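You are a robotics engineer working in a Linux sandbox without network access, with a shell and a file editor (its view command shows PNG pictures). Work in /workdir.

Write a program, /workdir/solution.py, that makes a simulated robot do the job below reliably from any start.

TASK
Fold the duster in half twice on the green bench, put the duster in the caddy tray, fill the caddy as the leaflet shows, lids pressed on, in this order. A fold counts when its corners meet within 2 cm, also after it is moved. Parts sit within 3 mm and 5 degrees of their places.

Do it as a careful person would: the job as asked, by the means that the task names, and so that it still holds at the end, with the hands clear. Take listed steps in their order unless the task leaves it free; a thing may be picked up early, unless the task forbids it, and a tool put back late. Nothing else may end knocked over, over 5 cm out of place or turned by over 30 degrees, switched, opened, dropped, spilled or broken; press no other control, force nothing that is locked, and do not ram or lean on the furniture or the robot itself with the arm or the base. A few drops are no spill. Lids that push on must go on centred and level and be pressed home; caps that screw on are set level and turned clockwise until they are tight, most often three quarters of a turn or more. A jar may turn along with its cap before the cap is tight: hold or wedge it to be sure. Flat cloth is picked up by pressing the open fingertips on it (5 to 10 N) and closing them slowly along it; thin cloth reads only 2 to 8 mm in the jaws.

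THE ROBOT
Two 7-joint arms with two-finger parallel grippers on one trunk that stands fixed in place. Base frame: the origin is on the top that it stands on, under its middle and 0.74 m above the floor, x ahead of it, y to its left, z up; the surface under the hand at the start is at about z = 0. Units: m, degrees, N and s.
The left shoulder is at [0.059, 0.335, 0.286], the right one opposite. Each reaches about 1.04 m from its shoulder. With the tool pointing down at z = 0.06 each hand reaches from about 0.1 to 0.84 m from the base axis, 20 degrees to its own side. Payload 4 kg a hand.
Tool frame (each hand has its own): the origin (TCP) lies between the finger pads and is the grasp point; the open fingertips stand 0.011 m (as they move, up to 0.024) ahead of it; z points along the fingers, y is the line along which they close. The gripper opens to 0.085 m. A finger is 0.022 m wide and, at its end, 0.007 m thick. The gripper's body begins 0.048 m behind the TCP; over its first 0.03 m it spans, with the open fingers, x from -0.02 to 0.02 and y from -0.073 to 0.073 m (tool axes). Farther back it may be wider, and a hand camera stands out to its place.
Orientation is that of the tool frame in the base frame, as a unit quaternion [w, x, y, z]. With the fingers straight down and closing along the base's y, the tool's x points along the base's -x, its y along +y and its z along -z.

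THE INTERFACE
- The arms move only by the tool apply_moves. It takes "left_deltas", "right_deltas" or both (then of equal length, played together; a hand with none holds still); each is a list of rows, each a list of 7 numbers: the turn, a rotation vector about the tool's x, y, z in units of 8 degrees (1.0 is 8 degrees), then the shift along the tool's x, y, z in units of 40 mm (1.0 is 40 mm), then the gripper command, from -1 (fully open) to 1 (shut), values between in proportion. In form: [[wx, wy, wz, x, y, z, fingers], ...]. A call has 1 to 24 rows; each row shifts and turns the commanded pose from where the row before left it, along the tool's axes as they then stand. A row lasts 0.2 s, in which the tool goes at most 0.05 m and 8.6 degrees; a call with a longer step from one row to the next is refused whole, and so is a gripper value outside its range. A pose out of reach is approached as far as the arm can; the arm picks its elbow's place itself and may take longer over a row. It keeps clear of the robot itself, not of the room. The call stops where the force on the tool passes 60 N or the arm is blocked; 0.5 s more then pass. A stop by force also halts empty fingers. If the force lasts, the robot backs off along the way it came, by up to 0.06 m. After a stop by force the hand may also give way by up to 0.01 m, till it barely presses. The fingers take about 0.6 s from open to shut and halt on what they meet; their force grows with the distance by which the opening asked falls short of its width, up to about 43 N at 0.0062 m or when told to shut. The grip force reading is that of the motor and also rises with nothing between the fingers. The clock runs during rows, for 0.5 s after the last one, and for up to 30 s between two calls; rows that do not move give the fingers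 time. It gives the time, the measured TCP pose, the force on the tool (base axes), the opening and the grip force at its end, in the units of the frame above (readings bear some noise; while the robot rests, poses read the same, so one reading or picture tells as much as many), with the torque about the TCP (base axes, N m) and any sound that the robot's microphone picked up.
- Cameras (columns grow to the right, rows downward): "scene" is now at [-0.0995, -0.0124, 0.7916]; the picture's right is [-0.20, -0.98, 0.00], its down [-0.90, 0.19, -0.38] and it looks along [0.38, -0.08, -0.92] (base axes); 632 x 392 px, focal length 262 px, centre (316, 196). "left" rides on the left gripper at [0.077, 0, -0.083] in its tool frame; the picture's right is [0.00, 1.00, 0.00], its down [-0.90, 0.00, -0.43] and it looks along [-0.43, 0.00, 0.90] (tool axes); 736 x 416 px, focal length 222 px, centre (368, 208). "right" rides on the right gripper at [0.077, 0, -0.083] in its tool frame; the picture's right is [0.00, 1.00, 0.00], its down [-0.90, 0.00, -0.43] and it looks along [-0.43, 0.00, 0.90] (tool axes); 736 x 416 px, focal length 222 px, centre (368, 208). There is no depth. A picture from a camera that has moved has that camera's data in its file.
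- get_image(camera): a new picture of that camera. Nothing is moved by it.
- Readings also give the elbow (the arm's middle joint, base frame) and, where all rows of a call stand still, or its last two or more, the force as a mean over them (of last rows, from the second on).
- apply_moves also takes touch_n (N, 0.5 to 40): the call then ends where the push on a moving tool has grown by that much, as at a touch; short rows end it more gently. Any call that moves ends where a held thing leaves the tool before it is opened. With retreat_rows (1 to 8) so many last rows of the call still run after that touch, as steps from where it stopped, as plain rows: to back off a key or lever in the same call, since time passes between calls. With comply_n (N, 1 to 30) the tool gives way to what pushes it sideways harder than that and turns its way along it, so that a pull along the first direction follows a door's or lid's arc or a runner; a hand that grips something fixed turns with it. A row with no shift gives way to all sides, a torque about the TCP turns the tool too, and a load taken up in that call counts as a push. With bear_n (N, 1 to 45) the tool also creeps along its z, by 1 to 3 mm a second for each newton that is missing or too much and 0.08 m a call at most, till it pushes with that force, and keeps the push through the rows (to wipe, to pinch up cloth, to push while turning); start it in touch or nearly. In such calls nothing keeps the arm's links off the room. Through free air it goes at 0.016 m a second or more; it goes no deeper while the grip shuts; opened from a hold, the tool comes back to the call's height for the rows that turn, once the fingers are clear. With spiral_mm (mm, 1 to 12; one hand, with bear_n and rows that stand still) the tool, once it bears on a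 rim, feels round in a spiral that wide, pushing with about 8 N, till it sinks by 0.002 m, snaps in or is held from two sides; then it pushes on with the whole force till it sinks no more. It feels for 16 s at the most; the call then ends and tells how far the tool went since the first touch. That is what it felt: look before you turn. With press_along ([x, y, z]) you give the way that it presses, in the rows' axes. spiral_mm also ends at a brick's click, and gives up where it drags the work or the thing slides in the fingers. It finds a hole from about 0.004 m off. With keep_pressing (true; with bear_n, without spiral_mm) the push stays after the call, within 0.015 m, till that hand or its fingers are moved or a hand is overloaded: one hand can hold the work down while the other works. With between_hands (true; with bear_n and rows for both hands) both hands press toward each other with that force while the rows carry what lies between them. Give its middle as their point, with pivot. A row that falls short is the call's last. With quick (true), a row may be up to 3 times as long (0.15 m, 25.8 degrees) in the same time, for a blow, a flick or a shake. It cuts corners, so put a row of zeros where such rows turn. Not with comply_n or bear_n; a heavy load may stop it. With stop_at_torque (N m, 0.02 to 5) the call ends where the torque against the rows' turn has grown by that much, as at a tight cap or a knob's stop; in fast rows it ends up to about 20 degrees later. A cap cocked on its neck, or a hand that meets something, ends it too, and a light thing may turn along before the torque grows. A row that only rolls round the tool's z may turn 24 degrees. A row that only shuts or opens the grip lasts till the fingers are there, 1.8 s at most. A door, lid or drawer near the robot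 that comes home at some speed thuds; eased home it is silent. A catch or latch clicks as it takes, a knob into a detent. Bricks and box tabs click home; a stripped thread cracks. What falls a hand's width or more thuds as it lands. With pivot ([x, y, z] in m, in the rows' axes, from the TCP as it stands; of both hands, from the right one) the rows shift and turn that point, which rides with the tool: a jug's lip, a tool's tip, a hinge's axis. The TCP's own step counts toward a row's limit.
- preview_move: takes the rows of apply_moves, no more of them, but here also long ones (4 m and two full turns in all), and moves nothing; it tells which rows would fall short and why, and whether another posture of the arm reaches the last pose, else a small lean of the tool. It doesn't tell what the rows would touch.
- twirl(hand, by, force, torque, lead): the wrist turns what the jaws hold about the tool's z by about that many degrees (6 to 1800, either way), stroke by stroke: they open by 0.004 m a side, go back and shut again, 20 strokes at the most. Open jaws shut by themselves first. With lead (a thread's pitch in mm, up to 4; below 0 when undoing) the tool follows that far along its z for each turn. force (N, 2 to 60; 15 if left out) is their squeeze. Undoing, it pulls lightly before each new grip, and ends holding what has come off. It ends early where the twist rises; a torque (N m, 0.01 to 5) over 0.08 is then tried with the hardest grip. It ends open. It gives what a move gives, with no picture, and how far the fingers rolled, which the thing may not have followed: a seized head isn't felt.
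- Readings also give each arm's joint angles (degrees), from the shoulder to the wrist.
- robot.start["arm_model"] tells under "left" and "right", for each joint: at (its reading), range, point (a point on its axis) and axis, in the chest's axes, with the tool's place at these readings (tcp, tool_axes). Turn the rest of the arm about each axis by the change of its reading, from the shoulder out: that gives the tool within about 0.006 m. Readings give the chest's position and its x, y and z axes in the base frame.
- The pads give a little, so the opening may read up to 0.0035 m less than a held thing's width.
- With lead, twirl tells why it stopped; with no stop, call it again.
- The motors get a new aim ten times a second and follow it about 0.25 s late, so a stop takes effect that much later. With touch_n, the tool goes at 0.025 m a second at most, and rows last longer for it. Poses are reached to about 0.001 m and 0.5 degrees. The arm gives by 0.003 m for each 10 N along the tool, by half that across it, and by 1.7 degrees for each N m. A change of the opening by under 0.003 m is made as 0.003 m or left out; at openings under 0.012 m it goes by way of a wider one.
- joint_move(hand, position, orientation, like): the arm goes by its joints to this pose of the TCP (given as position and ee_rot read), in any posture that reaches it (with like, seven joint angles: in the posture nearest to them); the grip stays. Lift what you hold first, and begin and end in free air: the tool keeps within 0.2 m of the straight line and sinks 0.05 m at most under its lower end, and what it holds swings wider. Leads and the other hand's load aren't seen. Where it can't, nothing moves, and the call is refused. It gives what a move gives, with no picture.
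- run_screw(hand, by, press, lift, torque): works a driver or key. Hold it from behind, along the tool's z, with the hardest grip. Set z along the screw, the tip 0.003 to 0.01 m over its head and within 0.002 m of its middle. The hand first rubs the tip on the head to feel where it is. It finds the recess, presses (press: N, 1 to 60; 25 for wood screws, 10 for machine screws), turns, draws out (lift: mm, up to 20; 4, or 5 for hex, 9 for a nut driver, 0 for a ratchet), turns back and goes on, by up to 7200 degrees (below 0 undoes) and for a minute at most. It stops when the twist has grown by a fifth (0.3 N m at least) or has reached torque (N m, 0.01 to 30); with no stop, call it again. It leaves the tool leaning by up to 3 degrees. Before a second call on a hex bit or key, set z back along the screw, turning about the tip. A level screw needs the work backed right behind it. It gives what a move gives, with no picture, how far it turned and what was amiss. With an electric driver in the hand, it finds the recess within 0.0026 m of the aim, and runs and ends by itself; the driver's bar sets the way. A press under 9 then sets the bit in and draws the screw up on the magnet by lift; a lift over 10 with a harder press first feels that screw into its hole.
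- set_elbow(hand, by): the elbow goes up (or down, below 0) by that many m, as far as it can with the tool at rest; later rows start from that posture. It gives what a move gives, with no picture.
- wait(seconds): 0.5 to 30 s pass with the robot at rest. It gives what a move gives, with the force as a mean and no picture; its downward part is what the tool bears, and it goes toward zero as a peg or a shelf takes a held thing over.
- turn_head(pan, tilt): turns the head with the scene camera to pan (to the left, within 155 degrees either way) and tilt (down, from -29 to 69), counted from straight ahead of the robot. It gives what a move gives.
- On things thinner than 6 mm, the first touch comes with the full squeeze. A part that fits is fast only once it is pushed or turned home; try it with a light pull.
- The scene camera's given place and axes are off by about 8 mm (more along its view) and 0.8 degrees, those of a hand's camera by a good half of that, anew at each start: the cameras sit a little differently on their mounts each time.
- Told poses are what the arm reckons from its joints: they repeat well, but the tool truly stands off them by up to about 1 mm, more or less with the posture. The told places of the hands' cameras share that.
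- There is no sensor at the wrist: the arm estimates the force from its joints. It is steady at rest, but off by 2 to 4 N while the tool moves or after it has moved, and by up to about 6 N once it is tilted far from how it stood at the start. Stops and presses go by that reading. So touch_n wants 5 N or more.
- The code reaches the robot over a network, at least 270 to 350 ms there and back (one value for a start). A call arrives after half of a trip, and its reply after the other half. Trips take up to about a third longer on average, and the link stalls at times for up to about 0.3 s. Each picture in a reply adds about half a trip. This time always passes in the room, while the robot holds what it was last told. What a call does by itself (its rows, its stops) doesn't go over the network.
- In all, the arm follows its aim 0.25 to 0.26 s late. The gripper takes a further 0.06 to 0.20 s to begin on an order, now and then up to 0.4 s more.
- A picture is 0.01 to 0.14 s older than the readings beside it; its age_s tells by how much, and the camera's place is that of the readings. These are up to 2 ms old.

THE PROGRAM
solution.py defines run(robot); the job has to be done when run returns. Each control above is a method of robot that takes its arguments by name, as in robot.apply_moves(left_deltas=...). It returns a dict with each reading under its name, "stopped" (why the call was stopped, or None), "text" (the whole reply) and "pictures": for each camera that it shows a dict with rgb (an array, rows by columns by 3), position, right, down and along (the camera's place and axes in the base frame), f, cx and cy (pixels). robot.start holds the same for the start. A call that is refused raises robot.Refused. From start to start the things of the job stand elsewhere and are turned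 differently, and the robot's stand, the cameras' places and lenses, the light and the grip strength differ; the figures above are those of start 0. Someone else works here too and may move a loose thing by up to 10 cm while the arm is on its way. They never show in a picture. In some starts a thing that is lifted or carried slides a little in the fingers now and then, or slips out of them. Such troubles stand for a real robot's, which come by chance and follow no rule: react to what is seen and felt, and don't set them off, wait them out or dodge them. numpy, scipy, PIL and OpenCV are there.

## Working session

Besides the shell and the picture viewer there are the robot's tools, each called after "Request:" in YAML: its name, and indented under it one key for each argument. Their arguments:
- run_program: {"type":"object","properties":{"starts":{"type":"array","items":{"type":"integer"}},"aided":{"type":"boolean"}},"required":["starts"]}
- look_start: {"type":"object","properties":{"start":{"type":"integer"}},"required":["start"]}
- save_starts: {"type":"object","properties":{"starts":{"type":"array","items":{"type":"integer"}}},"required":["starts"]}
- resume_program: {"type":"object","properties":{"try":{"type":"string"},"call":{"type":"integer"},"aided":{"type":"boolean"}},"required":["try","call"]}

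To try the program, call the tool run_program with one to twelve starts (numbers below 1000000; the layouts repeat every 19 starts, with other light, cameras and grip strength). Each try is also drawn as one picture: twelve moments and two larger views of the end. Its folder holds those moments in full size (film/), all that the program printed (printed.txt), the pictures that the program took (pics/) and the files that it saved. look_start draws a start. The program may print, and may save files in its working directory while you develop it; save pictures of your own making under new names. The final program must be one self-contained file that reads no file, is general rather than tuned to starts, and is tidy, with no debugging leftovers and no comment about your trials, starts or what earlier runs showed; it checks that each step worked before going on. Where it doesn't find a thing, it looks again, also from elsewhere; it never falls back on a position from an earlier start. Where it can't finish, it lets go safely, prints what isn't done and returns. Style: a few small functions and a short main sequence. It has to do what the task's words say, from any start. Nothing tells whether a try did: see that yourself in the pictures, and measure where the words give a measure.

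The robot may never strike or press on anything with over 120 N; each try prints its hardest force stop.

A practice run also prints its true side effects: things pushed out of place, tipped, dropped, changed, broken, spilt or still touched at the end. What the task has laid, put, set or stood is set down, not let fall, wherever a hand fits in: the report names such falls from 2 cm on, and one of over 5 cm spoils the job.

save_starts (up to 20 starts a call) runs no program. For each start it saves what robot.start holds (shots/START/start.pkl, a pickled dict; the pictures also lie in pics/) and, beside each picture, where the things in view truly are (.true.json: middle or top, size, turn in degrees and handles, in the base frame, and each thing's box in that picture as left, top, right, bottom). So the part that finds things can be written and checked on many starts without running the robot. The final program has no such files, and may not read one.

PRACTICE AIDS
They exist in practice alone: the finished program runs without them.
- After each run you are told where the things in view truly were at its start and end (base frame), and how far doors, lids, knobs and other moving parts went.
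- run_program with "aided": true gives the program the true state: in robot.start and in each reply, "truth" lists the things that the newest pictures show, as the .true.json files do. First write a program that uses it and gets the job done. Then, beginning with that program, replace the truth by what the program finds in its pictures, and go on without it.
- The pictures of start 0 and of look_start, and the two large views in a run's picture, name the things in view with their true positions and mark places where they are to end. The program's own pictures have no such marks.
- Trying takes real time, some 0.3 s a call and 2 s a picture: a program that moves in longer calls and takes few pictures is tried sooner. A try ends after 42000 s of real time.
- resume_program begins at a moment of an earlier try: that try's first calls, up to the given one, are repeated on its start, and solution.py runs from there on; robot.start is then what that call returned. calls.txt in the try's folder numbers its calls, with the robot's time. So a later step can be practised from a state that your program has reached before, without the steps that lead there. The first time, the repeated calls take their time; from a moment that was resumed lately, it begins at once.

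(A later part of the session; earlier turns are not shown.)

Request:
run_program:
  starts: [305,307,308,309,310,313,315,316,317,320,321,322]
  aided: true

```text
start 305: the program ran to its end; ended at 634 s after 300 calls; force stops 0; side effects: none; picture: runs/038_start305/film.png
truly, at the start (base frame, m): duster middle [0.391, 0.361, 0.022], its own corners [[0.322, 0.299, 0.005], [0.308, 0.387, 0.001], [0.439, 0.337, 0.025], [0.438, 0.268, 0.001]], 20% lying open; green bench top [0.325, -0.135, 0.0], turned 90.0 degrees; caddy tray top [0.365, -0.078, 0.018], turned 90.0 degrees; small oil bottle middle [0.414, -0.489, 0.015], turned 2.0 degrees; small cleaner bottle middle [0.264, -0.383, 0.053], turned -104.0 degrees; small cream bottle middle [0.31, -0.395, 0.053], turned -90.0 degrees; polish tin middle [0.184, 0.043, 0.021], turned -31.0 degrees; polish tin middle [0.175, -0.051, 0.026], turned -46.0 degrees; shine brush middle [0.185, -0.407, 0.028], turned -102.0 degrees; polish knob middle [0.26, -0.432, 0.035], turned 76.0 degrees; polish lid middle [0.192, -0.315, 0.017], turned -172.0 degrees; polish lid middle [0.178, -0.169, 0.017], turned -65.0 degrees; caddy leaflet middle [0.593, -0.259, 0.133], turned -90.0 degrees; care caddy middle [0.365, -0.157, 0.026], turned -90.0 degrees; caddy board middle [0.315, -0.205, 0.006], turned -90.0 degrees
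truly, at the end (base frame, m): duster middle [0.329, 0.171, 0.004], its own corners [[0.268, 0.246, 0.008], [0.277, 0.243, 0.001], [0.265, 0.243, 0.004], [0.265, 0.241, 0.007]], 26% lying open; green bench top [0.325, -0.135, 0.0], turned 90.0 degrees; caddy tray top [0.365, -0.078, 0.018], turned 90.0 degrees; small cleaner bottle middle [0.264, -0.383, 0.053], turned -104.0 degrees; small cream bottle middle [0.31, -0.395, 0.053], turned -90.0 degrees; polish tin middle [0.184, 0.043, 0.021], turned -31.0 degrees; polish tin middle [0.175, -0.051, 0.026], turned -46.0 degrees; shine brush middle [0.185, -0.407, 0.028], turned -102.0 degrees; polish knob middle [0.26, -0.432, 0.035], turned 76.0 degrees; polish lid middle [0.192, -0.315, 0.017], turned -172.0 degrees; polish lid middle [0.178, -0.169, 0.017], turned -65.0 degrees; care caddy middle [0.365, -0.157, 0.026], turned -90.0 degrees; caddy board middle [0.315, -0.205, 0.006], turned -90.0 degrees
truly, parts that move: brown mailer right outer wall turns from 90 (shut) to 0 (open) degrees: -0 at the start, -0 to -0 on the way, -0 at the end; brown mailer right front ear turns from 90 (shut) to 0 (open) degrees: -0 at the start, -0 to -0 on the way, -0 at the end; brown mailer right inner wall turns from 90 (shut) to 0 (open) degrees: 0 at the start, 0 to 0 on the way, 0 at the end; brown mailer right wall top turns from 90 (shut) to 0 (open) degrees: 0 at the start, 0 to 0 on the way, 0 at the end

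start 307: the program ran to its end; ended at 393 s after 169 calls; force stops 0; side effects: none; picture: runs/038_start307/film.png
truly, at the start (base frame, m): duster middle [0.337, 0.361, 0.019], its own corners [[0.265, 0.293, 0.001], [0.25, 0.381, 0.011], [0.421, 0.375, 0.001], [0.403, 0.288, 0.001]], 23% lying open; green bench top [0.325, -0.135, 0.0], turned 90.0 degrees; caddy tray top [0.365, -0.078, 0.018], turned 90.0 degrees; small oil bottle middle [0.47, -0.489, 0.015], turned 2.0 degrees; small cleaner bottle middle [0.212, -0.481, 0.015], turned 0.0 degrees; small cream bottle middle [0.443, -0.368, 0.053], turned 72.0 degrees; polish tin middle [0.2, -0.01, 0.026], turned -90.0 degrees; polish tin middle [0.171, -0.096, 0.026], turned 12.0 degrees; shine brush middle [0.178, -0.351, 0.028], turned -77.0 degrees; polish knob middle [0.381, -0.396, 0.035], turned -117.0 degrees; polish lid middle [0.2, -0.267, 0.017], turned 90.0 degrees; polish lid middle [0.166, -0.17, 0.017], turned 173.0 degrees; care caddy middle [0.365, -0.157, 0.026], turned -90.0 degrees; caddy board middle [0.315, -0.205, 0.006], turned -90.0 degrees; caddy leaflet middle [0.616, -0.127, 0.133], turned -89.0 degrees
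truly, at the end (base frame, m): duster middle [0.366, -0.069, 0.022], its own corners [[0.303, 0.006, 0.028], [0.316, 0.014, 0.019], [0.298, 0.005, 0.019], [0.3, 0.001, 0.027]], 27% lying open; green bench top [0.325, -0.135, 0.0], turned 90.0 degrees; caddy tray top [0.365, -0.078, 0.018], turned 90.0 degrees; small oil bottle middle [0.47, -0.489, 0.015], turned 2.0 degrees; small cleaner bottle middle [0.212, -0.481, 0.015], turned 0.0 degrees; small cream bottle middle [0.443, -0.368, 0.053], turned 72.0 degrees; polish tin middle [0.2, -0.01, 0.026], turned -90.0 degrees; polish tin middle [0.171, -0.096, 0.026], turned 12.0 degrees; shine brush middle [0.178, -0.351, 0.028], turned -77.0 degrees; polish knob middle [0.381, -0.396, 0.035], turned -117.0 degrees; polish lid middle [0.2, -0.267, 0.017], turned 90.0 degrees; polish lid middle [0.166, -0.17, 0.017], turned 173.0 degrees; care caddy middle [0.365, -0.157, 0.026], turned -90.0 degrees; caddy board middle [0.315, -0.205, 0.006], turned -90.0 degrees; caddy leaflet middle [0.616, -0.127, 0.133], turned -89.0 degrees
truly, parts that move: brown mailer right lid wing turns from 90 (shut) to 0 (open) degrees: 0 at the start, 0 to 0 on the way, 0 at the end; brown mailer right inner wall turns from 90 (shut) to 0 (open) degrees: 0 at the start, 0 to 0 on the way, 0 at the end; brown mailer right outer wall turns from 90 (shut) to 0 (open) degrees: -0 at the start, -0 to -0 on the way, -0 at the end; brown mailer right front ear turns from 90 (shut) to 0 (open) degrees: -0 at the start, -0 to -0 on the way, -0 at the end; brown mailer right wall top turns from 90 (shut) to 0 (open) degrees: 0 at the start, 0 to 0 on the way, 0 at the end
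The duster lies folded in the tray and the caddy is filled.

start 308: the program ran to its end; ended at 382 s after 189 calls; force stops 0; side effects: none; picture: runs/038_start308/film.png
truly, at the start (base frame, m): duster middle [0.388, 0.344, 0.018], its own corners [[0.303, 0.277, 0.014], [0.295, 0.354, 0.008], [0.446, 0.356, 0.001], [0.433, 0.251, 0.001]], 21% lying open; green bench top [0.375, -0.135, 0.0], turned 90.0 degrees; caddy tray top [0.415, -0.078, 0.018], turned 90.0 degrees; small oil bottle middle [0.364, -0.49, 0.015], turned 2.0 degrees; small cleaner bottle middle [0.482, -0.374, 0.053], turned 83.0 degrees; small cream bottle middle [0.434, -0.481, 0.015], turned -1.0 degrees; polish tin middle [0.222, 0.009, 0.026], turned -70.0 degrees; polish tin middle [0.329, -0.39, 0.026], turned -174.0 degrees; shine brush middle [0.206, -0.412, 0.028], turned 162.0 degrees; polish knob middle [0.495, -0.502, 0.014], turned 0.0 degrees; polish lid middle [0.21, -0.311, 0.017], turned 163.0 degrees; polish lid middle [0.25, -0.181, 0.017], turned 90.0 degrees; care caddy middle [0.415, -0.157, 0.026], turned -90.0 degrees; caddy board middle [0.365, -0.205, 0.006], turned -90.0 degrees; caddy leaflet middle [0.661, -0.147, 0.133], turned -88.0 degrees
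truly, at the end (base frame, m): duster middle [0.412, -0.073, 0.022], its own corners [[0.346, 0.0, 0.024], [0.35, 0.002, 0.019], [0.343, -0.006, 0.02], [0.342, -0.002, 0.022]], 27% lying open; green bench top [0.375, -0.135, 0.0], turned 90.0 degrees; caddy tray top [0.415, -0.078, 0.018], turned 90.0 degrees; small oil bottle middle [0.364, -0.49, 0.015], turned 2.0 degrees; small cleaner bottle middle [0.482, -0.374, 0.053], turned 83.0 degrees; small cream bottle middle [0.434, -0.481, 0.015], turned -1.0 degrees; polish tin middle [0.222, 0.009, 0.026], turned -70.0 degrees; polish tin middle [0.329, -0.39, 0.026], turned -174.0 degrees; shine brush middle [0.206, -0.412, 0.028], turned 162.0 degrees; polish knob middle [0.495, -0.502, 0.014], turned 0.0 degrees; polish lid middle [0.21, -0.311, 0.017], turned 163.0 degrees; polish lid middle [0.25, -0.181, 0.017], turned 90.0 degrees; care caddy middle [0.415, -0.157, 0.026], turned -90.0 degrees; caddy board middle [0.365, -0.205, 0.006], turned -90.0 degrees; caddy leaflet middle [0.661, -0.147, 0.133], turned -88.0 degrees
truly, parts that move: brown mailer right inner wall turns from 90 (shut) to 0 (open) degrees: 0 at the start, 0 to 0 on the way, 0 at the end; brown mailer right wall top turns from 90 (shut) to 0 (open) degrees: 0 at the start, 0 to 0 on the way, 0 at the end; brown mailer right outer wall turns from 90 (shut) to 0 (open) degrees: -0 at the start, -0 to -0 on the way, -0 at the end
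The duster lies folded in the tray and the caddy is filled.

start 309: the program ran to its end; ended at 381 s after 167 calls; force stops 0; side effects: none; picture: runs/038_start309/film.png
truly, at the start (base frame, m): duster middle [0.403, 0.285, 0.016], its own corners [[0.307, 0.26, 0.001], [0.335, 0.347, 0.01], [0.473, 0.258, 0.001], [0.415, 0.185, 0.001]], 25% lying open; green bench top [0.375, -0.185, 0.0], turned 90.0 degrees; caddy tray top [0.415, -0.128, 0.018], turned 90.0 degrees; small oil bottle middle [0.269, -0.388, 0.053], turned 101.0 degrees; small cleaner bottle middle [0.571, -0.509, 0.015], turned -112.0 degrees; small cream bottle middle [0.47, -0.549, 0.015], turned -179.0 degrees; polish tin middle [0.208, -0.05, 0.026], turned -23.0 degrees; polish tin middle [0.192, -0.128, 0.021], turned -96.0 degrees; shine brush middle [0.194, -0.45, 0.025], turned 162.0 degrees; polish knob middle [0.315, -0.553, 0.014], turned -170.0 degrees; polish lid middle [0.228, -0.31, 0.017], turned 36.0 degrees; polish lid middle [0.25, -0.231, 0.017], turned 90.0 degrees; caddy leaflet middle [0.666, -0.244, 0.133], turned -91.0 degrees; care caddy middle [0.415, -0.207, 0.026], turned -90.0 degrees
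truly, at the end (base frame, m): duster middle [0.415, -0.119, 0.022], its own corners [[0.351, -0.042, 0.023], [0.364, -0.037, 0.019], [0.348, -0.044, 0.019], [0.35, -0.045, 0.022]], 27% lying open; green bench top [0.375, -0.185, 0.0], turned 90.0 degrees; caddy tray top [0.415, -0.128, 0.018], turned 90.0 degrees; small oil bottle middle [0.269, -0.388, 0.053], turned 101.0 degrees; small cleaner bottle middle [0.571, -0.509, 0.015], turned -112.0 degrees; small cream bottle middle [0.47, -0.549, 0.015], turned -179.0 degrees; polish tin middle [0.208, -0.05, 0.026], turned -23.0 degrees; polish tin middle [0.192, -0.128, 0.021], turned -96.0 degrees; shine brush middle [0.194, -0.45, 0.025], turned 162.0 degrees; polish knob middle [0.315, -0.553, 0.014], turned -170.0 degrees; polish lid middle [0.228, -0.31, 0.017], turned 36.0 degrees; polish lid middle [0.25, -0.231, 0.017], turned 90.0 degrees; care caddy middle [0.415, -0.207, 0.026], turned -90.0 degrees; caddy board middle [0.365, -0.255, 0.006], turned -90.0 degrees; caddy leaflet middle [0.666, -0.244, 0.133], turned -91.0 degrees
truly, parts that move: brown mailer right inner wall turns from 90 (shut) to 0 (open) degrees: 0 at the start, 0 to 0 on the way, 0 at the end; brown mailer right front ear turns from 90 (shut) to 0 (open) degrees: -0 at the start, -0 to -0 on the way, -0 at the end; brown mailer right wall top turns from 90 (shut) to 0 (open) degrees: 0 at the start, 0 to 0 on the way, 0 at the end
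The duster lies folded in the tray and the caddy is filled.

start 310: the program ran to its end; ended at 396 s after 172 calls; force stops 0; side effects: none; picture: runs/038_start310/film.png
truly, at the start (base frame, m): duster middle [0.351, 0.312, 0.018], its own corners [[0.27, 0.253, 0.003], [0.262, 0.338, 0.017], [0.457, 0.339, 0.001], [0.426, 0.237, 0.001]], 25% lying open; green bench top [0.375, -0.185, 0.0], turned 90.0 degrees; caddy tray top [0.415, -0.128, 0.018], turned 90.0 degrees; small oil bottle middle [0.218, -0.531, 0.015], turned 0.0 degrees; small cleaner bottle middle [0.213, -0.439, 0.053], turned -131.0 degrees; small cream bottle middle [0.378, -0.417, 0.053], turned -77.0 degrees; polish tin middle [0.216, -0.031, 0.026], turned -171.0 degrees; polish tin middle [0.275, -0.105, 0.026], turned -167.0 degrees; shine brush middle [0.443, -0.52, 0.014], turned 6.0 degrees; polish knob middle [0.312, -0.48, 0.035], turned 154.0 degrees; polish lid middle [0.24, -0.338, 0.017], turned 67.0 degrees; polish lid middle [0.2, -0.24, 0.015], turned 103.0 degrees; care caddy middle [0.415, -0.207, 0.026], turned -90.0 degrees; caddy leaflet middle [0.652, -0.183, 0.133], turned -89.0 degrees; caddy board middle [0.365, -0.255, 0.006], turned -90.0 degrees
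truly, at the end (base frame, m): duster middle [0.418, -0.116, 0.022], its own corners [[0.363, -0.038, 0.028], [0.373, -0.034, 0.025], [0.358, -0.037, 0.02], [0.358, -0.041, 0.027]], 27% lying open; green bench top [0.375, -0.185, 0.0], turned 90.0 degrees; caddy tray top [0.415, -0.128, 0.018], turned 90.0 degrees; small oil bottle middle [0.218, -0.531, 0.015], turned 0.0 degrees; small cleaner bottle middle [0.213, -0.439, 0.053], turned -131.0 degrees; small cream bottle middle [0.378, -0.417, 0.053], turned -77.0 degrees; polish tin middle [0.216, -0.031, 0.026], turned -171.0 degrees; polish tin middle [0.275, -0.105, 0.026], turned -167.0 degrees; shine brush middle [0.443, -0.52, 0.014], turned 6.0 degrees; polish knob middle [0.312, -0.48, 0.035], turned 154.0 degrees; polish lid middle [0.24, -0.338, 0.017], turned 67.0 degrees; polish lid middle [0.2, -0.24, 0.015], turned 103.0 degrees; care caddy middle [0.415, -0.207, 0.026], turned -90.0 degrees; caddy board middle [0.365, -0.255, 0.006], turned -90.0 degrees; caddy leaflet middle [0.652, -0.183, 0.133], turned -89.0 degrees
truly, parts that move: brown mailer right inner wall turns from 90 (shut) to 0 (open) degrees: 0 at the start, 0 to 0 on the way, 0 at the end; brown mailer right wall top turns from 90 (shut) to 0 (open) degrees: 0 at the start, 0 to 0 on the way, 0 at the end; brown mailer right lid wing turns from 90 (shut) to 0 (open) degrees: 0 at the start, 0 to 0 on the way, 0 at the end
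The duster lies folded in the tray and the caddy is filled.

start 313: the program ran to its end; ended at 398 s after 193 calls; force stops 0; side effects: none; picture: runs/038_start313/film.png
truly, at the start (base frame, m): duster middle [0.386, 0.369, 0.02], its own corners [[0.314, 0.285, 0.023], [0.292, 0.362, 0.003], [0.452, 0.376, 0.001], [0.446, 0.29, 0.001]], 22% lying open; green bench top [0.325, -0.135, 0.0], turned 90.0 degrees; caddy tray top [0.365, -0.078, 0.018], turned 90.0 degrees; small oil bottle middle [0.375, -0.395, 0.053], turned -90.0 degrees; small cleaner bottle middle [0.304, -0.398, 0.053], turned 67.0 degrees; small cream bottle middle [0.253, -0.502, 0.015], turned 0.0 degrees; polish tin middle [0.163, 0.011, 0.026], turned -155.0 degrees; polish tin middle [0.192, -0.105, 0.026], turned 150.0 degrees; polish knob middle [0.451, -0.387, 0.035], turned 124.0 degrees; polish lid middle [0.2, -0.267, 0.017], turned 90.0 degrees; polish lid middle [0.2, -0.181, 0.017], turned 90.0 degrees; caddy leaflet middle [0.613, -0.191, 0.133], turned -88.0 degrees; care caddy middle [0.365, -0.157, 0.026], turned -90.0 degrees; caddy board middle [0.315, -0.205, 0.006], turned -90.0 degrees
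truly, at the end (base frame, m): duster middle [0.363, -0.073, 0.021], its own corners [[0.297, 0.0, 0.023], [0.303, 0.004, 0.019], [0.294, -0.001, 0.02], [0.293, -0.001, 0.022]], 27% lying open; green bench top [0.325, -0.135, 0.0], turned 90.0 degrees; caddy tray top [0.365, -0.078, 0.018], turned 90.0 degrees; small oil bottle middle [0.375, -0.395, 0.053], turned -90.0 degrees; small cleaner bottle middle [0.304, -0.398, 0.053], turned 67.0 degrees; small cream bottle middle [0.253, -0.502, 0.015], turned 0.0 degrees; polish tin middle [0.163, 0.011, 0.026], turned -155.0 degrees; polish tin middle [0.192, -0.105, 0.026], turned 150.0 degrees; shine brush middle [0.139, -0.432, 0.024], turned -153.0 degrees; polish knob middle [0.451, -0.387, 0.035], turned 124.0 degrees; polish lid middle [0.2, -0.267, 0.017], turned 90.0 degrees; polish lid middle [0.2, -0.181, 0.017], turned 90.0 degrees; care caddy middle [0.365, -0.157, 0.026], turned -90.0 degrees; caddy board middle [0.315, -0.205, 0.006], turned -90.0 degrees; caddy leaflet middle [0.613, -0.191, 0.133], turned -88.0 degrees
truly, parts that move: brown mailer right inner wall turns from 90 (shut) to 0 (open) degrees: 0 at the start, 0 to 0 on the way, 0 at the end; brown mailer right lid wing turns from 90 (shut) to 0 (open) degrees: 0 at the start, 0 to 0 on the way, 0 at the end; brown mailer right back ear turns from 90 (shut) to 0 (open) degrees: 0 at the start, 0 to 0 on the way, 0 at the end; brown mailer right wall top turns from 90 (shut) to 0 (open) degrees: 0 at the start, 0 to 0 on the way, 0 at the end; brown mailer right outer wall turns from 90 (shut) to 0 (open) degrees: -0 at the start, -0 to -0 on the way, -0 at the end
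The duster lies folded in the tray and the caddy is filled.

start 315: the program ran to its end; ended at 443 s after 204 calls; force stops 0; side effects: none; picture: runs/038_start315/film.png
truly, at the start (base frame, m): duster middle [0.379, 0.326, 0.018], its own corners [[0.305, 0.291, 0.001], [0.297, 0.373, 0.004], [0.428, 0.318, 0.001], [0.387, 0.228, 0.001]], 25% lying open; green bench top [0.325, -0.135, 0.0], turned 90.0 degrees; caddy tray top [0.365, -0.078, 0.018], turned 90.0 degrees; small oil bottle middle [0.445, -0.493, 0.015], turned -1.0 degrees; small cleaner bottle middle [0.375, -0.374, 0.053], turned 85.0 degrees; small cream bottle middle [0.338, -0.421, 0.053], turned -10.0 degrees; polish tin middle [0.2, -0.01, 0.026], turned -90.0 degrees; polish tin middle [0.2, -0.095, 0.026], turned -90.0 degrees; shine brush middle [0.157, -0.412, 0.028], turned 84.0 degrees; polish knob middle [0.271, -0.419, 0.035], turned 89.0 degrees; polish lid middle [0.188, -0.288, 0.017], turned -101.0 degrees; polish lid middle [0.171, -0.174, 0.017], turned 169.0 degrees; caddy leaflet middle [0.609, -0.125, 0.133], turned -85.0 degrees; care caddy middle [0.365, -0.157, 0.026], turned -90.0 degrees; caddy board middle [0.315, -0.205, 0.006], turned -90.0 degrees
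truly, at the end (base frame, m): duster middle [0.361, -0.071, 0.021], its own corners [[0.296, 0.002, 0.024], [0.301, 0.006, 0.019], [0.292, 0.002, 0.02], [0.291, -0.001, 0.023]], 27% lying open; green bench top [0.325, -0.135, 0.0], turned 90.0 degrees; caddy tray top [0.365, -0.078, 0.018], turned 90.0 degrees; small oil bottle middle [0.445, -0.493, 0.015], turned -1.0 degrees; small cleaner bottle middle [0.375, -0.374, 0.053], turned 85.0 degrees; small cream bottle middle [0.338, -0.421, 0.053], turned -11.0 degrees; polish tin middle [0.2, -0.01, 0.026], turned -90.0 degrees; polish tin middle [0.2, -0.095, 0.026], turned -90.0 degrees; shine brush middle [0.157, -0.412, 0.028], turned 84.0 degrees; polish knob middle [0.271, -0.419, 0.035], turned 89.0 degrees; polish lid middle [0.188, -0.288, 0.017], turned -101.0 degrees; polish lid middle [0.171, -0.174, 0.017], turned 169.0 degrees; care caddy middle [0.365, -0.157, 0.026], turned -90.0 degrees; caddy board middle [0.315, -0.205, 0.006], turned -90.0 degrees; caddy leaflet middle [0.609, -0.125, 0.133], turned -85.0 degrees
truly, parts that move: brown mailer right lid wing turns from 90 (shut) to 0 (open) degrees: 0 at the start, 0 to 0 on the way, 0 at the end; brown mailer right inner wall turns from 90 (shut) to 0 (open) degrees: 0 at the start, 0 to 0 on the way, 0 at the end; brown mailer right outer wall turns from 90 (shut) to 0 (open) degrees: -0 at the start, -0 to -0 on the way, -0 at the end; brown mailer right front ear turns from 90 (shut) to 0 (open) degrees: -0 at the start, -0 to -0 on the way, -0 at the end; brown mailer right wall top turns from 90 (shut) to 0 (open) degrees: 0 at the start, 0 to 0 on the way, 0 at the end
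The duster lies folded in the tray and the caddy is filled.

start 316: the program ran to its end; ended at 536 s after 281 calls; force stops 0; side effects: none; picture: runs/038_start316/film.png
truly, at the start (base frame, m): duster middle [0.398, 0.289, 0.018], its own corners [[0.33, 0.22, 0.01], [0.308, 0.315, 0.005], [0.453, 0.268, 0.025], [0.455, 0.212, 0.001]], 21% lying open; green bench top [0.375, -0.185, 0.0], turned 90.0 degrees; caddy tray top [0.415, -0.128, 0.018], turned 90.0 degrees; small cleaner bottle middle [0.499, -0.549, 0.015], turned -180.0 degrees; small cream bottle middle [0.346, -0.538, 0.015], turned 178.0 degrees; polish tin middle [0.25, -0.06, 0.026], turned -90.0 degrees; polish tin middle [0.25, -0.145, 0.026], turned -90.0 degrees; shine brush middle [0.237, -0.427, 0.028], turned -90.0 degrees; polish knob middle [0.409, -0.53, 0.014], turned 6.0 degrees; polish lid middle [0.218, -0.314, 0.017], turned 170.0 degrees; polish lid middle [0.219, -0.219, 0.017], turned 100.0 degrees; caddy leaflet middle [0.649, -0.196, 0.133], turned -88.0 degrees; care caddy middle [0.415, -0.207, 0.026], turned -90.0 degrees; caddy board middle [0.365, -0.255, 0.006], turned -90.0 degrees
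truly, at the end (base frame, m): duster middle [0.513, 0.251, 0.003], its own corners [[0.33, 0.164, 0.001], [0.454, 0.361, 0.003], [0.66, 0.355, 0.003], [0.572, 0.089, 0.001]], 77% lying open; green bench top [0.375, -0.185, 0.0], turned 90.0 degrees; caddy tray top [0.415, -0.128, 0.018], turned 90.0 degrees; small oil bottle middle [0.221, -0.546, 0.015], turned 180.0 degrees; small cleaner bottle middle [0.499, -0.549, 0.015], turned -180.0 degrees; small cream bottle middle [0.346, -0.538, 0.015], turned 178.0 degrees; polish tin middle [0.25, -0.06, 0.026], turned -90.0 degrees; polish tin middle [0.25, -0.145, 0.026], turned -90.0 degrees; shine brush middle [0.237, -0.427, 0.028], turned -90.0 degrees; polish knob middle [0.409, -0.53, 0.014], turned 6.0 degrees; polish lid middle [0.218, -0.314, 0.017], turned 170.0 degrees; polish lid middle [0.219, -0.219, 0.017], turned 100.0 degrees; care caddy middle [0.415, -0.207, 0.026], turned -90.0 degrees; caddy board middle [0.365, -0.255, 0.006], turned -90.0 degrees; caddy leaflet middle [0.649, -0.196, 0.133], turned -88.0 degrees; leather coin purse middle [0.405, 0.496, 0.008], turned -4.0 degrees
truly, parts that move: brown mailer right inner wall turns from 90 (shut) to 0 (open) degrees: 0 at the start, 0 to 0 on the way, 0 at the end; brown mailer right wall top turns from 90 (shut) to 0 (open) degrees: 0 at the start, 0 to 0 on the way, 0 at the end

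start 317: the program ran to its end; ended at 332 s after 149 calls; force stops 0; side effects: none; picture: runs/038_start317/film.png
truly, at the start (base frame, m): duster middle [0.453, 0.41, 0.02], its own corners [[0.364, 0.356, 0.011], [0.371, 0.443, 0.003], [0.518, 0.391, 0.001], [0.481, 0.317, 0.001]], 21% lying open; green bench top [0.375, -0.085, 0.0], turned 90.0 degrees; caddy tray top [0.415, -0.028, 0.018], turned 90.0 degrees; small oil bottle middle [0.475, -0.372, 0.053], turned 134.0 degrees; small cleaner bottle middle [0.365, -0.335, 0.053], turned 68.0 degrees; small cream bottle middle [0.164, -0.337, 0.015], turned 89.0 degrees; polish tin middle [0.271, 0.028, 0.026], turned -87.0 degrees; polish tin middle [0.195, 0.014, 0.022], turned -17.0 degrees; shine brush middle [0.276, -0.332, 0.028], turned 4.0 degrees; polish knob middle [0.318, -0.459, 0.014], turned 170.0 degrees; polish lid middle [0.25, -0.217, 0.017], turned 90.0 degrees; polish lid middle [0.215, -0.116, 0.017], turned -87.0 degrees; care caddy middle [0.415, -0.107, 0.026], turned -90.0 degrees; caddy board middle [0.365, -0.155, 0.006], turned -90.0 degrees; caddy leaflet middle [0.65, -0.174, 0.133], turned -89.0 degrees
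truly, at the end (base frame, m): duster middle [0.419, -0.018, 0.021], its own corners [[0.363, 0.061, 0.024], [0.369, 0.062, 0.019], [0.358, 0.062, 0.02], [0.359, 0.061, 0.022]], 27% lying open; green bench top [0.375, -0.085, 0.0], turned 90.0 degrees; caddy tray top [0.415, -0.028, 0.018], turned 90.0 degrees; small oil bottle middle [0.475, -0.372, 0.053], turned 134.0 degrees; small cleaner bottle middle [0.365, -0.335, 0.053], turned 68.0 degrees; small cream bottle middle [0.164, -0.337, 0.015], turned 89.0 degrees; polish tin middle [0.271, 0.028, 0.026], turned -87.0 degrees; polish tin middle [0.195, 0.014, 0.022], turned -17.0 degrees; shine brush middle [0.276, -0.332, 0.028], turned 4.0 degrees; polish knob middle [0.318, -0.459, 0.014], turned 170.0 degrees; polish lid middle [0.25, -0.217, 0.017], turned 90.0 degrees; polish lid middle [0.215, -0.116, 0.017], turned -87.0 degrees; care caddy middle [0.415, -0.107, 0.026], turned -90.0 degrees; caddy board middle [0.365, -0.155, 0.006], turned -90.0 degrees; caddy leaflet middle [0.65, -0.174, 0.133], turned -89.0 degrees
truly, parts that move: brown mailer right inner wall turns from 90 (shut) to 0 (open) degrees: 0 at the start, 0 to 0 on the way, 0 at the end; brown mailer right outer wall turns from 90 (shut) to 0 (open) degrees: -0 at the start, -0 to -0 on the way, -0 at the end; brown mailer right wall top turns from 90 (shut) to 0 (open) degrees: 0 at the start, 0 to 0 on the way, 0 at the end
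The duster lies folded in the tray and the caddy is filled.

start 320: the program ran to its end; ended at 357 s after 162 calls; force stops 0; side effects: none; picture: runs/038_start320/film.png
truly, at the start (base frame, m): duster middle [0.372, 0.397, 0.021], its own corners [[0.32, 0.367, 0.001], [0.292, 0.436, 0.003], [0.402, 0.368, 0.029], [0.413, 0.305, 0.001]], 20% lying open; green bench top [0.375, -0.085, 0.0], turned 90.0 degrees; caddy tray top [0.415, -0.028, 0.018], turned 90.0 degrees; small oil bottle middle [0.309, -0.325, 0.053], turned 101.0 degrees; small cleaner bottle middle [0.486, -0.442, 0.015], turned -179.0 degrees; small cream bottle middle [0.36, -0.345, 0.053], turned -90.0 degrees; polish tin middle [0.196, 0.053, 0.023], turned 125.0 degrees; polish tin middle [0.25, -0.045, 0.026], turned -90.0 degrees; shine brush middle [0.206, -0.399, 0.025], turned 26.0 degrees; polish knob middle [0.363, -0.438, 0.014], turned -10.0 degrees; polish lid middle [0.25, -0.217, 0.017], turned 90.0 degrees; polish lid middle [0.226, -0.139, 0.017], turned -116.0 degrees; care caddy middle [0.415, -0.107, 0.026], turned -90.0 degrees; caddy board middle [0.365, -0.155, 0.006], turned -90.0 degrees; caddy leaflet middle [0.663, -0.095, 0.133], turned -87.0 degrees
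truly, at the end (base frame, m): duster middle [0.411, -0.025, 0.022], its own corners [[0.342, 0.045, 0.022], [0.351, 0.052, 0.019], [0.338, 0.044, 0.02], [0.339, 0.042, 0.021]], 27% lying open; green bench top [0.375, -0.085, 0.0], turned 90.0 degrees; caddy tray top [0.415, -0.028, 0.018], turned 90.0 degrees; small oil bottle middle [0.309, -0.325, 0.053], turned 101.0 degrees; small cleaner bottle middle [0.486, -0.442, 0.015], turned -179.0 degrees; small cream bottle middle [0.36, -0.345, 0.053], turned -90.0 degrees; polish tin middle [0.196, 0.053, 0.023], turned 125.0 degrees; polish tin middle [0.25, -0.045, 0.026], turned -90.0 degrees; shine brush middle [0.206, -0.399, 0.025], turned 26.0 degrees; polish knob middle [0.363, -0.438, 0.014], turned -10.0 degrees; polish lid middle [0.25, -0.217, 0.017], turned 90.0 degrees; polish lid middle [0.226, -0.139, 0.017], turned -116.0 degrees; care caddy middle [0.415, -0.107, 0.026], turned -90.0 degrees; caddy board middle [0.365, -0.155, 0.006], turned -90.0 degrees; caddy leaflet middle [0.663, -0.095, 0.133], turned -87.0 degrees
truly, parts that move: brown mailer right inner wall turns from 90 (shut) to 0 (open) degrees: 0 at the start, 0 to 0 on the way, 0 at the end; brown mailer right lid wing turns from 90 (shut) to 0 (open) degrees: 0 at the start, 0 to 0 on the way, 0 at the end; brown mailer right wall top turns from 90 (shut) to 0 (open) degrees: 0 at the start, 0 to 0 on the way, 0 at the end
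The duster lies folded in the tray and the caddy is filled.

start 321: the program ran to its end; ended at 441 s after 204 calls; force stops 0; side effects: none; picture: runs/038_start321/film.png
truly, at the start (base frame, m): duster middle [0.287, 0.331, 0.019], its own corners [[0.209, 0.269, 0.007], [0.201, 0.356, 0.014], [0.368, 0.34, 0.001], [0.315, 0.235, 0.001]], 22% lying open; green bench top [0.325, -0.135, 0.0], turned 90.0 degrees; caddy tray top [0.365, -0.078, 0.018], turned 90.0 degrees; small oil bottle middle [0.415, -0.406, 0.053], turned -74.0 degrees; small cleaner bottle middle [0.536, -0.395, 0.015], turned -93.0 degrees; small cream bottle middle [0.281, -0.487, 0.015], turned -6.0 degrees; polish tin middle [0.149, 0.041, 0.022], turned -87.0 degrees; polish tin middle [0.157, -0.11, 0.026], turned 176.0 degrees; shine brush middle [0.206, -0.333, 0.028], turned 171.0 degrees; polish knob middle [0.235, -0.421, 0.035], turned -57.0 degrees; polish lid middle [0.2, -0.267, 0.017], turned 90.0 degrees; polish lid middle [0.2, -0.181, 0.017], turned 90.0 degrees; caddy leaflet middle [0.612, -0.114, 0.133], turned -85.0 degrees; care caddy middle [0.365, -0.157, 0.026], turned -90.0 degrees; caddy board middle [0.315, -0.205, 0.006], turned -90.0 degrees
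truly, at the end (base frame, m): duster middle [0.36, -0.071, 0.021], its own corners [[0.297, 0.004, 0.025], [0.298, 0.005, 0.019], [0.29, 0.002, 0.021], [0.29, 0.0, 0.022]], 27% lying open; green bench top [0.325, -0.135, 0.0], turned 90.0 degrees; caddy tray top [0.365, -0.078, 0.018], turned 90.0 degrees; small oil bottle middle [0.415, -0.406, 0.053], turned -74.0 degrees; small cleaner bottle middle [0.536, -0.395, 0.015], turned -93.0 degrees; small cream bottle middle [0.281, -0.487, 0.015], turned -6.0 degrees; polish tin middle [0.149, 0.041, 0.022], turned -87.0 degrees; polish tin middle [0.157, -0.11, 0.026], turned 176.0 degrees; shine brush middle [0.206, -0.333, 0.028], turned 171.0 degrees; polish knob middle [0.235, -0.421, 0.035], turned -57.0 degrees; polish lid middle [0.2, -0.267, 0.017], turned 90.0 degrees; polish lid middle [0.2, -0.181, 0.017], turned 90.0 degrees; care caddy middle [0.365, -0.157, 0.026], turned -90.0 degrees; caddy board middle [0.315, -0.205, 0.006], turned -90.0 degrees; caddy leaflet middle [0.612, -0.114, 0.133], turned -85.0 degrees
truly, parts that move: brown mailer right lid wing turns from 90 (shut) to 0 (open) degrees: 0 at the start, 0 to 0 on the way, 0 at the end; brown mailer right inner wall turns from 90 (shut) to 0 (open) degrees: 0 at the start, 0 to 0 on the way, 0 at the end; brown mailer right outer wall turns from 90 (shut) to 0 (open) degrees: -0 at the start, -0 to -0 on the way, -0 at the end; brown mailer right front ear turns from 90 (shut) to 0 (open) degrees: -0 at the start, -0 to -0 on the way, -0 at the end; brown mailer right wall top turns from 90 (shut) to 0 (open) degrees: 0 at the start, 0 to 0 on the way, 0 at the end
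The duster lies folded in the tray and the caddy is filled.

start 322: the program ran to its end; ended at 616 s after 292 calls; force stops 0; side effects: none; picture: runs/038_start322/film.png
truly, at the start (base frame, m): duster middle [0.341, 0.354, 0.02], its own corners [[0.29, 0.325, 0.001], [0.259, 0.388, 0.008], [0.353, 0.327, 0.05], [0.395, 0.26, 0.001]], 20% lying open; green bench top [0.375, -0.135, 0.0], turned 90.0 degrees; caddy tray top [0.415, -0.078, 0.018], turned 90.0 degrees; small oil bottle middle [0.391, -0.481, 0.015], turned 0.0 degrees; small cleaner bottle middle [0.509, -0.429, 0.053], turned -2.0 degrees; small cream bottle middle [0.413, -0.37, 0.053], turned 23.0 degrees; polish tin middle [0.219, -0.016, 0.026], turned 172.0 degrees; polish tin middle [0.211, -0.095, 0.026], turned 57.0 degrees; shine brush middle [0.2, -0.347, 0.027], turned -177.0 degrees; polish knob middle [0.297, -0.395, 0.035], turned -90.0 degrees; polish lid middle [0.25, -0.267, 0.017], turned 90.0 degrees; polish lid middle [0.207, -0.188, 0.017], turned 166.0 degrees; care caddy middle [0.415, -0.157, 0.026], turned -90.0 degrees; caddy board middle [0.365, -0.205, 0.006], turned -90.0 degrees; caddy leaflet middle [0.671, -0.203, 0.133], turned -87.0 degrees
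truly, at the end (base frame, m): duster middle [0.478, 0.326, 0.004], its own corners [[0.333, 0.318, 0.008], [0.384, 0.5, 0.001], [0.664, 0.412, 0.001], [0.566, 0.181, 0.029]], 80% lying open; green bench top [0.375, -0.135, 0.0], turned 90.0 degrees; caddy tray top [0.415, -0.078, 0.018], turned 90.0 degrees; small oil bottle middle [0.391, -0.481, 0.015], turned 0.0 degrees; small cleaner bottle middle [0.509, -0.429, 0.053], turned -2.0 degrees; small cream bottle middle [0.413, -0.37, 0.053], turned 23.0 degrees; polish tin middle [0.219, -0.016, 0.026], turned 172.0 degrees; polish tin middle [0.211, -0.095, 0.026], turned 57.0 degrees; shine brush middle [0.2, -0.347, 0.027], turned -177.0 degrees; polish knob middle [0.297, -0.395, 0.035], turned -90.0 degrees; polish lid middle [0.25, -0.267, 0.017], turned 90.0 degrees; polish lid middle [0.207, -0.188, 0.017], turned 166.0 degrees; care caddy middle [0.415, -0.157, 0.026], turned -90.0 degrees; caddy board middle [0.365, -0.205, 0.006], turned -90.0 degrees; leather coin purse middle [0.405, 0.546, 0.008], turned -4.0 degrees; caddy leaflet middle [0.671, -0.203, 0.133], turned -87.0 degrees
truly, parts that move: brown mailer right lid wing turns from 90 (shut) to 0 (open) degrees: 0 at the start, 0 to 0 on the way, 0 at the end; brown mailer right inner wall turns from 90 (shut) to 0 (open) degrees: 0 at the start, 0 to 0 on the way, 0 at the end; brown mailer right outer wall turns from 90 (shut) to 0 (open) degrees: -0 at the start, -0 to -0 on the way, -0 at the end
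duster: the fingers closed on nothing; trying again
```

```bash
cd /workdir; python3 dev/seq.py 038 | cut -c1-500; grep -h RSS runs/038*/log.txt | cut -c8- | tr '\n' ' '; for s in 305 307 308 309 310 313 315 317 320 321; do echo == $s; grep -A6 -B1 -E "  pin " runs/038_start$s/log.txt | grep -E "laid|pin |pulled|taut|VIEW" | head -5| cut -c8-200 | sed -E 's/VIEW.*hem/hem/'; done
```

```text
305 31:.2 d 46:.48 d 61:.71 d 76:.77 d 91:.79 B 106:.7 d 121:.84hhh d 136:.84hhh B 151:.72 d 165:.82hhh B 179:.7 d 194:.81hhh S-[32,24] 219:.86hhhh d 234:.97hhhh 266:L2g[8,5]
307 32:.23 d 46:.54 d 62:.8 d 77:.96hhhh 108:L2g[8,9] 149:L4g21 169:L4g22
308 29:.21 d 44:.55 d 59:.94hhh d 74:.97hhh B 89:.9hh-h d 104:.99hhhh 129:L2g[6,5] 170:L4g15 189:L4g11
309 34:.25 d 49:.56 d 66:.94hh-h d 82:.97hhhh 106:L2g[7,8] 147:L4g19 167:L4g17
310 34:.25 d 48:.54 d 64:.79 d 79:.96hhhh 103:L2g[7,7] regripl 152:L4g18 172:L4g17
313 30:.22 d 45:.48 d 61:.71 d 76:.84h-h d 91:.95hhh d 106:1.0hhhh 132:L2g[2,5] 173:L4g14 193:L4g12
315 35:.25 d 50:.55 d 65:.82h-h d 80:.97hhh d 95:.99hhhh d 111:1.0hhhh 142:L2g[5,5] 184:L4g13 204:L4g13
316 32:.21 d 47:.44 d 62:.51 d 79:.5 s20-[48,24] 106:.85hhh d 121:.88hhh d 136:.97hhh d 152:.96hhh B 167:.89hhh d 183:.95hhh B 198:.87hhh d 217:.97hhh S+[52,24] 241:.78 d 257:.79 B 272:.72 d
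317 33:.21 d 48:.5 d 64:.97hhhh 88:L2g[7,6] 129:L4g14 149:L4g11
320 32:.2 d 47:.49 d 62:.76 d 77:.95hhhh 101:L2g[7,9] 142:L4g15 162:L4g16
321 35:.22 d 50:.54 d 65:.79 d 80:.92hh-h d 95:.99hhhh d 111:.99hhhh 142:L2g[5,5] 184:L4g13 204:L4g10
322 34:.2 d 49:.23 d 64:.3 d 79:.31 s11-[59,88] 107:.62 d 123:.72 d 138:.72 !empty 155:.72 d 170:.74 s17-[23,72] 197:.73 d 212:.8 d 227:.84--hh d 242:.85--hh s19+[23,52] 268:.73 d 283:.83-hh d
 RSS 369  RSS 369  RSS 367  RSS 367  RSS 367  RSS 367  RSS 367  RSS 369  RSS 367  RSS 367  RSS 368  RSS 367 == 305
     laid 290 [0.0049, 0.0046] [[-130,31,7],[-120,28,1],[-134,28,4],[-134,25,6]]
   pin 7 [-0.8, -1.4, 3.0] [0.2, 2.2, 0.6]
   pulled 6 [3.8, -0.4, 6.0] [-6.0, -1.6, 0.2]
     taut 297 [0.0049, 0.0] [[-130,36,8],[-123,31,1],[-135,32,6],[-135,31,8]]
== 307
     laid 132 [0.0035, 0.0043] [[-130,33,7],[-115,28,1],[-136,25,1],[-134,22,7]]
   pin 7 [0.8, 0.0, 4.4] [-0.2, 0.8, -0.1]
   pulled 6 [4.2, 0.3, 4.4] [-3.8, 0.3, -0.8]
     taut 139 [0.0035, 0.0] [[-132,34,8],[-116,31,1],[-137,28,1],[-135,25,8]]
 hem 5 open 0.26 GAP 21 [[5,5,7],[21,2,1],[0,0,1],[2,-3,7]]
== 308
     laid 153 [0.006, 0.0032] [[-132,31,3],[-125,22,1],[-133,16,2],[-136,25,2]]
   pin 7 [-0.9, -2.2, 2.6] [-1.2, -1.6, 1.0]
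   pulled 7 [1.4, -1.8, 4.9] [-5.6, -1.1, -1.6]
     taut 160 [0.006, 0.0] [[-130,37,4],[-128,26,1],[-138,21,3],[-136,32,4]]
 hem 5 open 0.27 GAP 15 [[3,15,4],[9,5,1],[0,0,2],[0,11,2]]
== 309
     laid 130 [0.0037, 0.0037] [[-133,30,3],[-115,26,1],[-135,22,1],[-134,24,2]]
   pin 7 [-2.2, -1.0, 5.7] [-2.7, -3.7, 2.1]
   pulled 7 [3.9, -1.1, 4.2] [-6.5, -3.3, 1.6]
     taut 137 [0.0037, 0.0] [[-133,35,5],[-116,30,1],[-136,27,1],[-134,29,4]]
 hem 6 open 0.26 GAP 19 [[3,8,3],[19,2,1],[0,0,1],[2,2,2]]
== 310
     laid 135 [0.0043, 0.005] [[-130,32,5],[-110,33,1],[-132,31,1],[-133,27,4]]
   pin 6 [0.5, -0.8, 4.1] [-0.1, 0.4, 0.2]
   pulled 6 [4.7, -0.6, 3.5] [-4.4, 0.0, -0.2]
     taut 142 [0.005, 0.0] [[-130,37,5],[-118,36,1],[-135,34,1],[-135,33,6]]
 hem 7 open 0.26 GAP 18 [[3,3,7],[16,1,1],[0,0,1],[-1,-1,5]]
== 313
     laid 156 [0.0048, 0.0048] [[-131,31,4],[-120,25,1],[-133,22,1],[-135,26,2]]
   pin 7 [-0.6, 0.3, 6.2] [-1.1, -0.4, -0.4]
   pulled 7 [1.7, 1.5, 6.0] [-5.6, -1.1, -1.2]
     taut 163 [0.0048, 0.0] [[-131,35,5],[-124,26,1],[-136,25,3],[-136,30,5]]
 hem 5 open 0.26 GAP 14 [[3,11,3],[12,1,1],[0,0,1],[0,5,2]]
== 315
     laid 167 [0.0044, 0.0036] [[-132,31,6],[-123,25,1],[-135,22,2],[-137,24,4]]
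   pin 8 [-0.9, -1.5, 2.9] [-2.2, 1.5, -1.9]
   pulled 7 [3.3, -1.3, 4.6] [-4.0, 2.1, -0.4]
     taut 174 [0.0048, 0.0] [[-133,33,6],[-125,26,1],[-137,24,4],[-138,26,5]]
 hem 6 open 0.27 GAP 13 [[4,9,6],[12,2,1],[0,0,2],[-1,2,4]]
== 317
     laid 112 [0.0036, 0.0044] [[-132,32,4],[-119,29,1],[-134,29,1],[-134,29,3]]
   pin 6 [-1.6, -1.0, 4.0] [0.0, 2.2, 0.8]
   pulled 6 [3.2, -0.8, 4.7] [-4.7, 4.3, 0.3]
     taut 119 [0.0039, 0.0] [[-132,33,9],[-123,31,1],[-137,32,2],[-136,34,4]]
 hem 6 open 0.26 GAP 14 [[4,2,4],[14,-1,1],[0,0,1],[1,1,3]]
== 320
     laid 125 [0.004, 0.0032] [[-131,27,3],[-119,25,1],[-134,22,1],[-134,21,3]]
   pin 5 [-0.7, -0.7, 4.8] [0.2, -0.1, -1.1]
   pulled 6 [5.1, 1.5, 4.3] [-4.9, -0.5, 0.0]
     taut 132 [0.004, 0.0] [[-133,30,2],[-120,29,1],[-136,26,1],[-135,25,3]]
 hem 6 open 0.26 GAP 15 [[3,6,3],[15,3,1],[0,0,1],[1,0,3]]
== 321
     laid 167 [0.0051, 0.0038] [[-132,32,6],[-124,24,1],[-137,22,2],[-138,24,4]]
   pin 7 [0.1, 0.4, 5.8] [-0.7, -0.9, 0.8]
   pulled 6 [2.5, 2.0, 5.2] [-5.0, -0.8, 1.0]
     taut 174 [0.0026, 0.0] [[-135,38,7],[-131,29,1],[-144,27,4],[-144,31,6]]
 hem 8 open 0.27 GAP 13 [[7,10,6],[12,1,1],[0,0,2],[0,3,4]]
```

```bash
cd /workdir; cat dev/rec.py dev/crops.py; ls runs/038_start307/pics | tail -14; cat dev/t_zoom.py | head -20
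```

```text
# recorded pictures of a run, as Picture objects
import sys,glob,json,pickle,cv2,numpy as np; sys.path.insert(0,'/workdir/dev')
from off import load_src
from mont import mont
def calls(run):
    f=open(run+'/calls.pkl','rb'); out=[]
    try:
        while True: out.append(pickle.load(f))
    except (EOFError,pickle.UnpicklingError): return out
class Stub:
    def __init__(s,start): s.start=start
class Rec:
    def __init__(s,ns,run):
        s.ns=ns; s.run=run; s.calls=calls(run); st=s.calls[0][2]; st.setdefault('arm_model',pickle.load(open('/workdir/shots/0/start.pkl','rb'))['arm_model']); s.rig=ns['Rig'](Stub(st)); s.shots=[]; files=sorted(f for f in glob.glob(run+'/pics/*.png') if '/000_' not in f); files=files[len(files)-sum(c[0]=='get_image' for c in s.calls):]; k=0; state=st; s.truth={}
        for i,(n,kw,d) in enumerate(s.calls):
            if 'left_position' in d: state=d
            t=d.get('truth') or []; t=t['things'] if isinstance(t,dict) else t
            for x in t:
                if 'centre' in x: s.truth.setdefault((x['name'],tuple(x['centre'])),x)
            if n=='get_image': s.shots.append(dict(cam=kw['camera'],file=files[k],state=state,meta=d['cams'][kw['camera']],truth=t,call=i)); k+=1
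    def pic(s,i):
        x=s.shots[i]; s.rig.state=x['state']; return s.ns['picture_of'](s.rig,x['cam'],dict(x['meta'],rgb=cv2.imread(x['file'])[:,:,::-1]))
    def pics(s,cam): return [s.pic(i) for i,x in enumerate(s.shots) if x['cam']==cam]
    def true(s,name): return [t for t in s.truth.values() if t['name']==name]
def bgr(p,scale=1):
    im=np.clip(p.rgb[:,:,::-1]*170,0,255).astype(np.uint8)
    return cv2.resize(im,None,fx=scale,fy=scale,interpolation=cv2.INTER_CUBIC) if scale!=1 else im.copy()
def dots(im,px,col,scale=1,r=1):
    for u,v in (np.asarray(px).reshape(-1,2)+.5)*scale-.5:
        if -50<u<9000 and -50<v<9000: cv2.circle(im,(int(round(u*4)),int(round(v*4))),r*4,col,-1,cv2.LINE_AA if r>1 else 8,2)
def draw(ns,im,p,shape,frame,col=(255,0,255),scale=1,r=1):
    e=shape.edges(ns['apply'](np.linalg.inv(frame),p.camera[:3,3]))[0]; dots(im,p.project(ns['apply'](frame,e)),col,scale,r)
PAL={'green':(60,120,60),'grey':(170,170,170),'wood':(70,130,190),'amber':(0,140,255),'yellow':(0,255,255),'blue':(255,80,0),'cream':(230,255,255),'red':(0,0,255),'brown':(30,50,110),'black':(0,0,0),'metal':(255,200,200),'gold':(0,200,200)}
def classes(ns,p): 
    im=(np.einsum('chw,ck->hwk',p.chances,np.array([PAL.get(c,(0,0,0)) for c in ns['COLOURS']],np.float32))+(1-p.chance(*[c for c in ns['COLOURS'] if c in PAL]))[...,None]*[255,0,255]).clip(0,255).astype(np.uint8); return im
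def calibrated(ns,s,run=None,hands=('right',)):
    r=Rec(ns,run or f'runs/013_start{s}'); rig=r.rig; rig.room=ns['find_room']([r.pic(0)]); out={}
    for h in hands:
        I=[i for i,x in enumerate(r.shots) if x['cam']==h]
        if not run: I=I[:1]+I[2:] if h=='right' else I[1:4]
        P=[];T=[]
        for i in I: P.append(r.pic(i)); T.append(rig.tool(h))
        ns['calibrate'](rig,h,P,T,.02 if h=='right' else .002); out[h]=P
    return r,out
import sys,glob,cv2,json,pickle,numpy as np; sys.path.insert(0,'/workdir/dev')
from g import *; from mont import mont
def things(run):
    f=open(run+'/calls.pkl','rb'); T={}
    try:
        while True:
            n,kw,d=pickle.load(f); t=d.get('truth') or []; t=t['things'] if isinstance(t,dict) else t
            for x in t:
                if 'centre' in x: T[(x['name'],tuple(x['centre']))]=x
    except EOFError: pass
    return list(T.values())
def virtual(p,c,size=.06,n=240):
    d=np.array(c)-p['position']; L=np.linalg.norm(d); d/=L; r=np.cross(d,[0,0,1.]); r/=np.linalg.norm(r); dn=np.cross(d,r)
    u,v=np.meshgrid(np.linspace(-size,size,n),np.linspace(-size,size,n)); px=proj(p,c+u[...,None]*r+v[...,None]*dn).astype(np.float32)-.5
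    return cv2.remap(p['rgb'][:,:,::-1].copy(),px[...,0],px[...,1],cv2.INTER_CUBIC)
if __name__=='__main__':
    rows={}
    for s in (0,3,6,8,15,16):
        run=f'runs/013_start{s}'; P=[load(f) for f in sorted(glob.glob(run+'/pics/*_right.png'))[1:]]
        for t in things(run):
            if t['name'].split()[0] not in('small','polish','shine'): continue
            c=np.array(t['centre']); best=[]
            for p in P:
                u,v=proj(p,c)
                if 40<u<700 and 35<v<235 and (c-p['position'])@p['along']>0: best.append(((c-p['position'])@p['along'],p))
            if best:
                d,p=min(best,key=lambda b:b[0]); rows.setdefault(t['name'].split()[-1],[]).append((d,virtual(p,c,.05,200)))
    ims=[]
    for k,v in rows.items(): ims+=[cv2.convertScaleAbs(x[1],alpha=1.3) for x in sorted(v,key=lambda x:x[0])[:6]]
    mont(ims,'v/a.png',6)
168_left.json
168_left.png
178_left.json
178_left.png
180_left.json
180_left.png
184_right.json
184_right.png
193_right.json
193_right.png
200_left.json
200_left.png
202_left.json
202_left.png
# t_zoom.py RUN x0,y0,x1,y1 scale cols S:calls ...
import sys; sys.path.insert(0,'/workdir/dev')
from t_top import *
x0,y0,x1,y1=map(int,sys.argv[2].split(',')); k=float(sys.argv[3]); out=[]
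for arg in sys.argv[5:]:
    run,cs=arg.split(':'); r=Rec(ns,f'runs/{sys.argv[1]}_start{run}'); want=set()
    for c in cs.split(','): a=c.split('-'); want|=set(range(int(a[0]),int(a[-1])+1))
    for x in r.shots:
        if x['call'] in want:
            im=cv2.resize(cv2.imread(x['file'])[y0:y1,x0:x1],None,fx=k,fy=k,interpolation=cv2.INTER_CUBIC); im=(255*(im/255.)**.75).astype(np.uint8); cv2.putText(im,f"{run}/{x['call']} {x['cam']}",(3,14),0,.5,(255,255,255),1); out.append(im)
cv2.imwrite('v/a.png',grid(out,min(len(out),int(sys.argv[4]))))
```

```bash
cd /workdir; python3 dev/t_zoom.py 038 240,120,500,330 2 3 307:129-140 308:150-161
```

```text
(no output)
```

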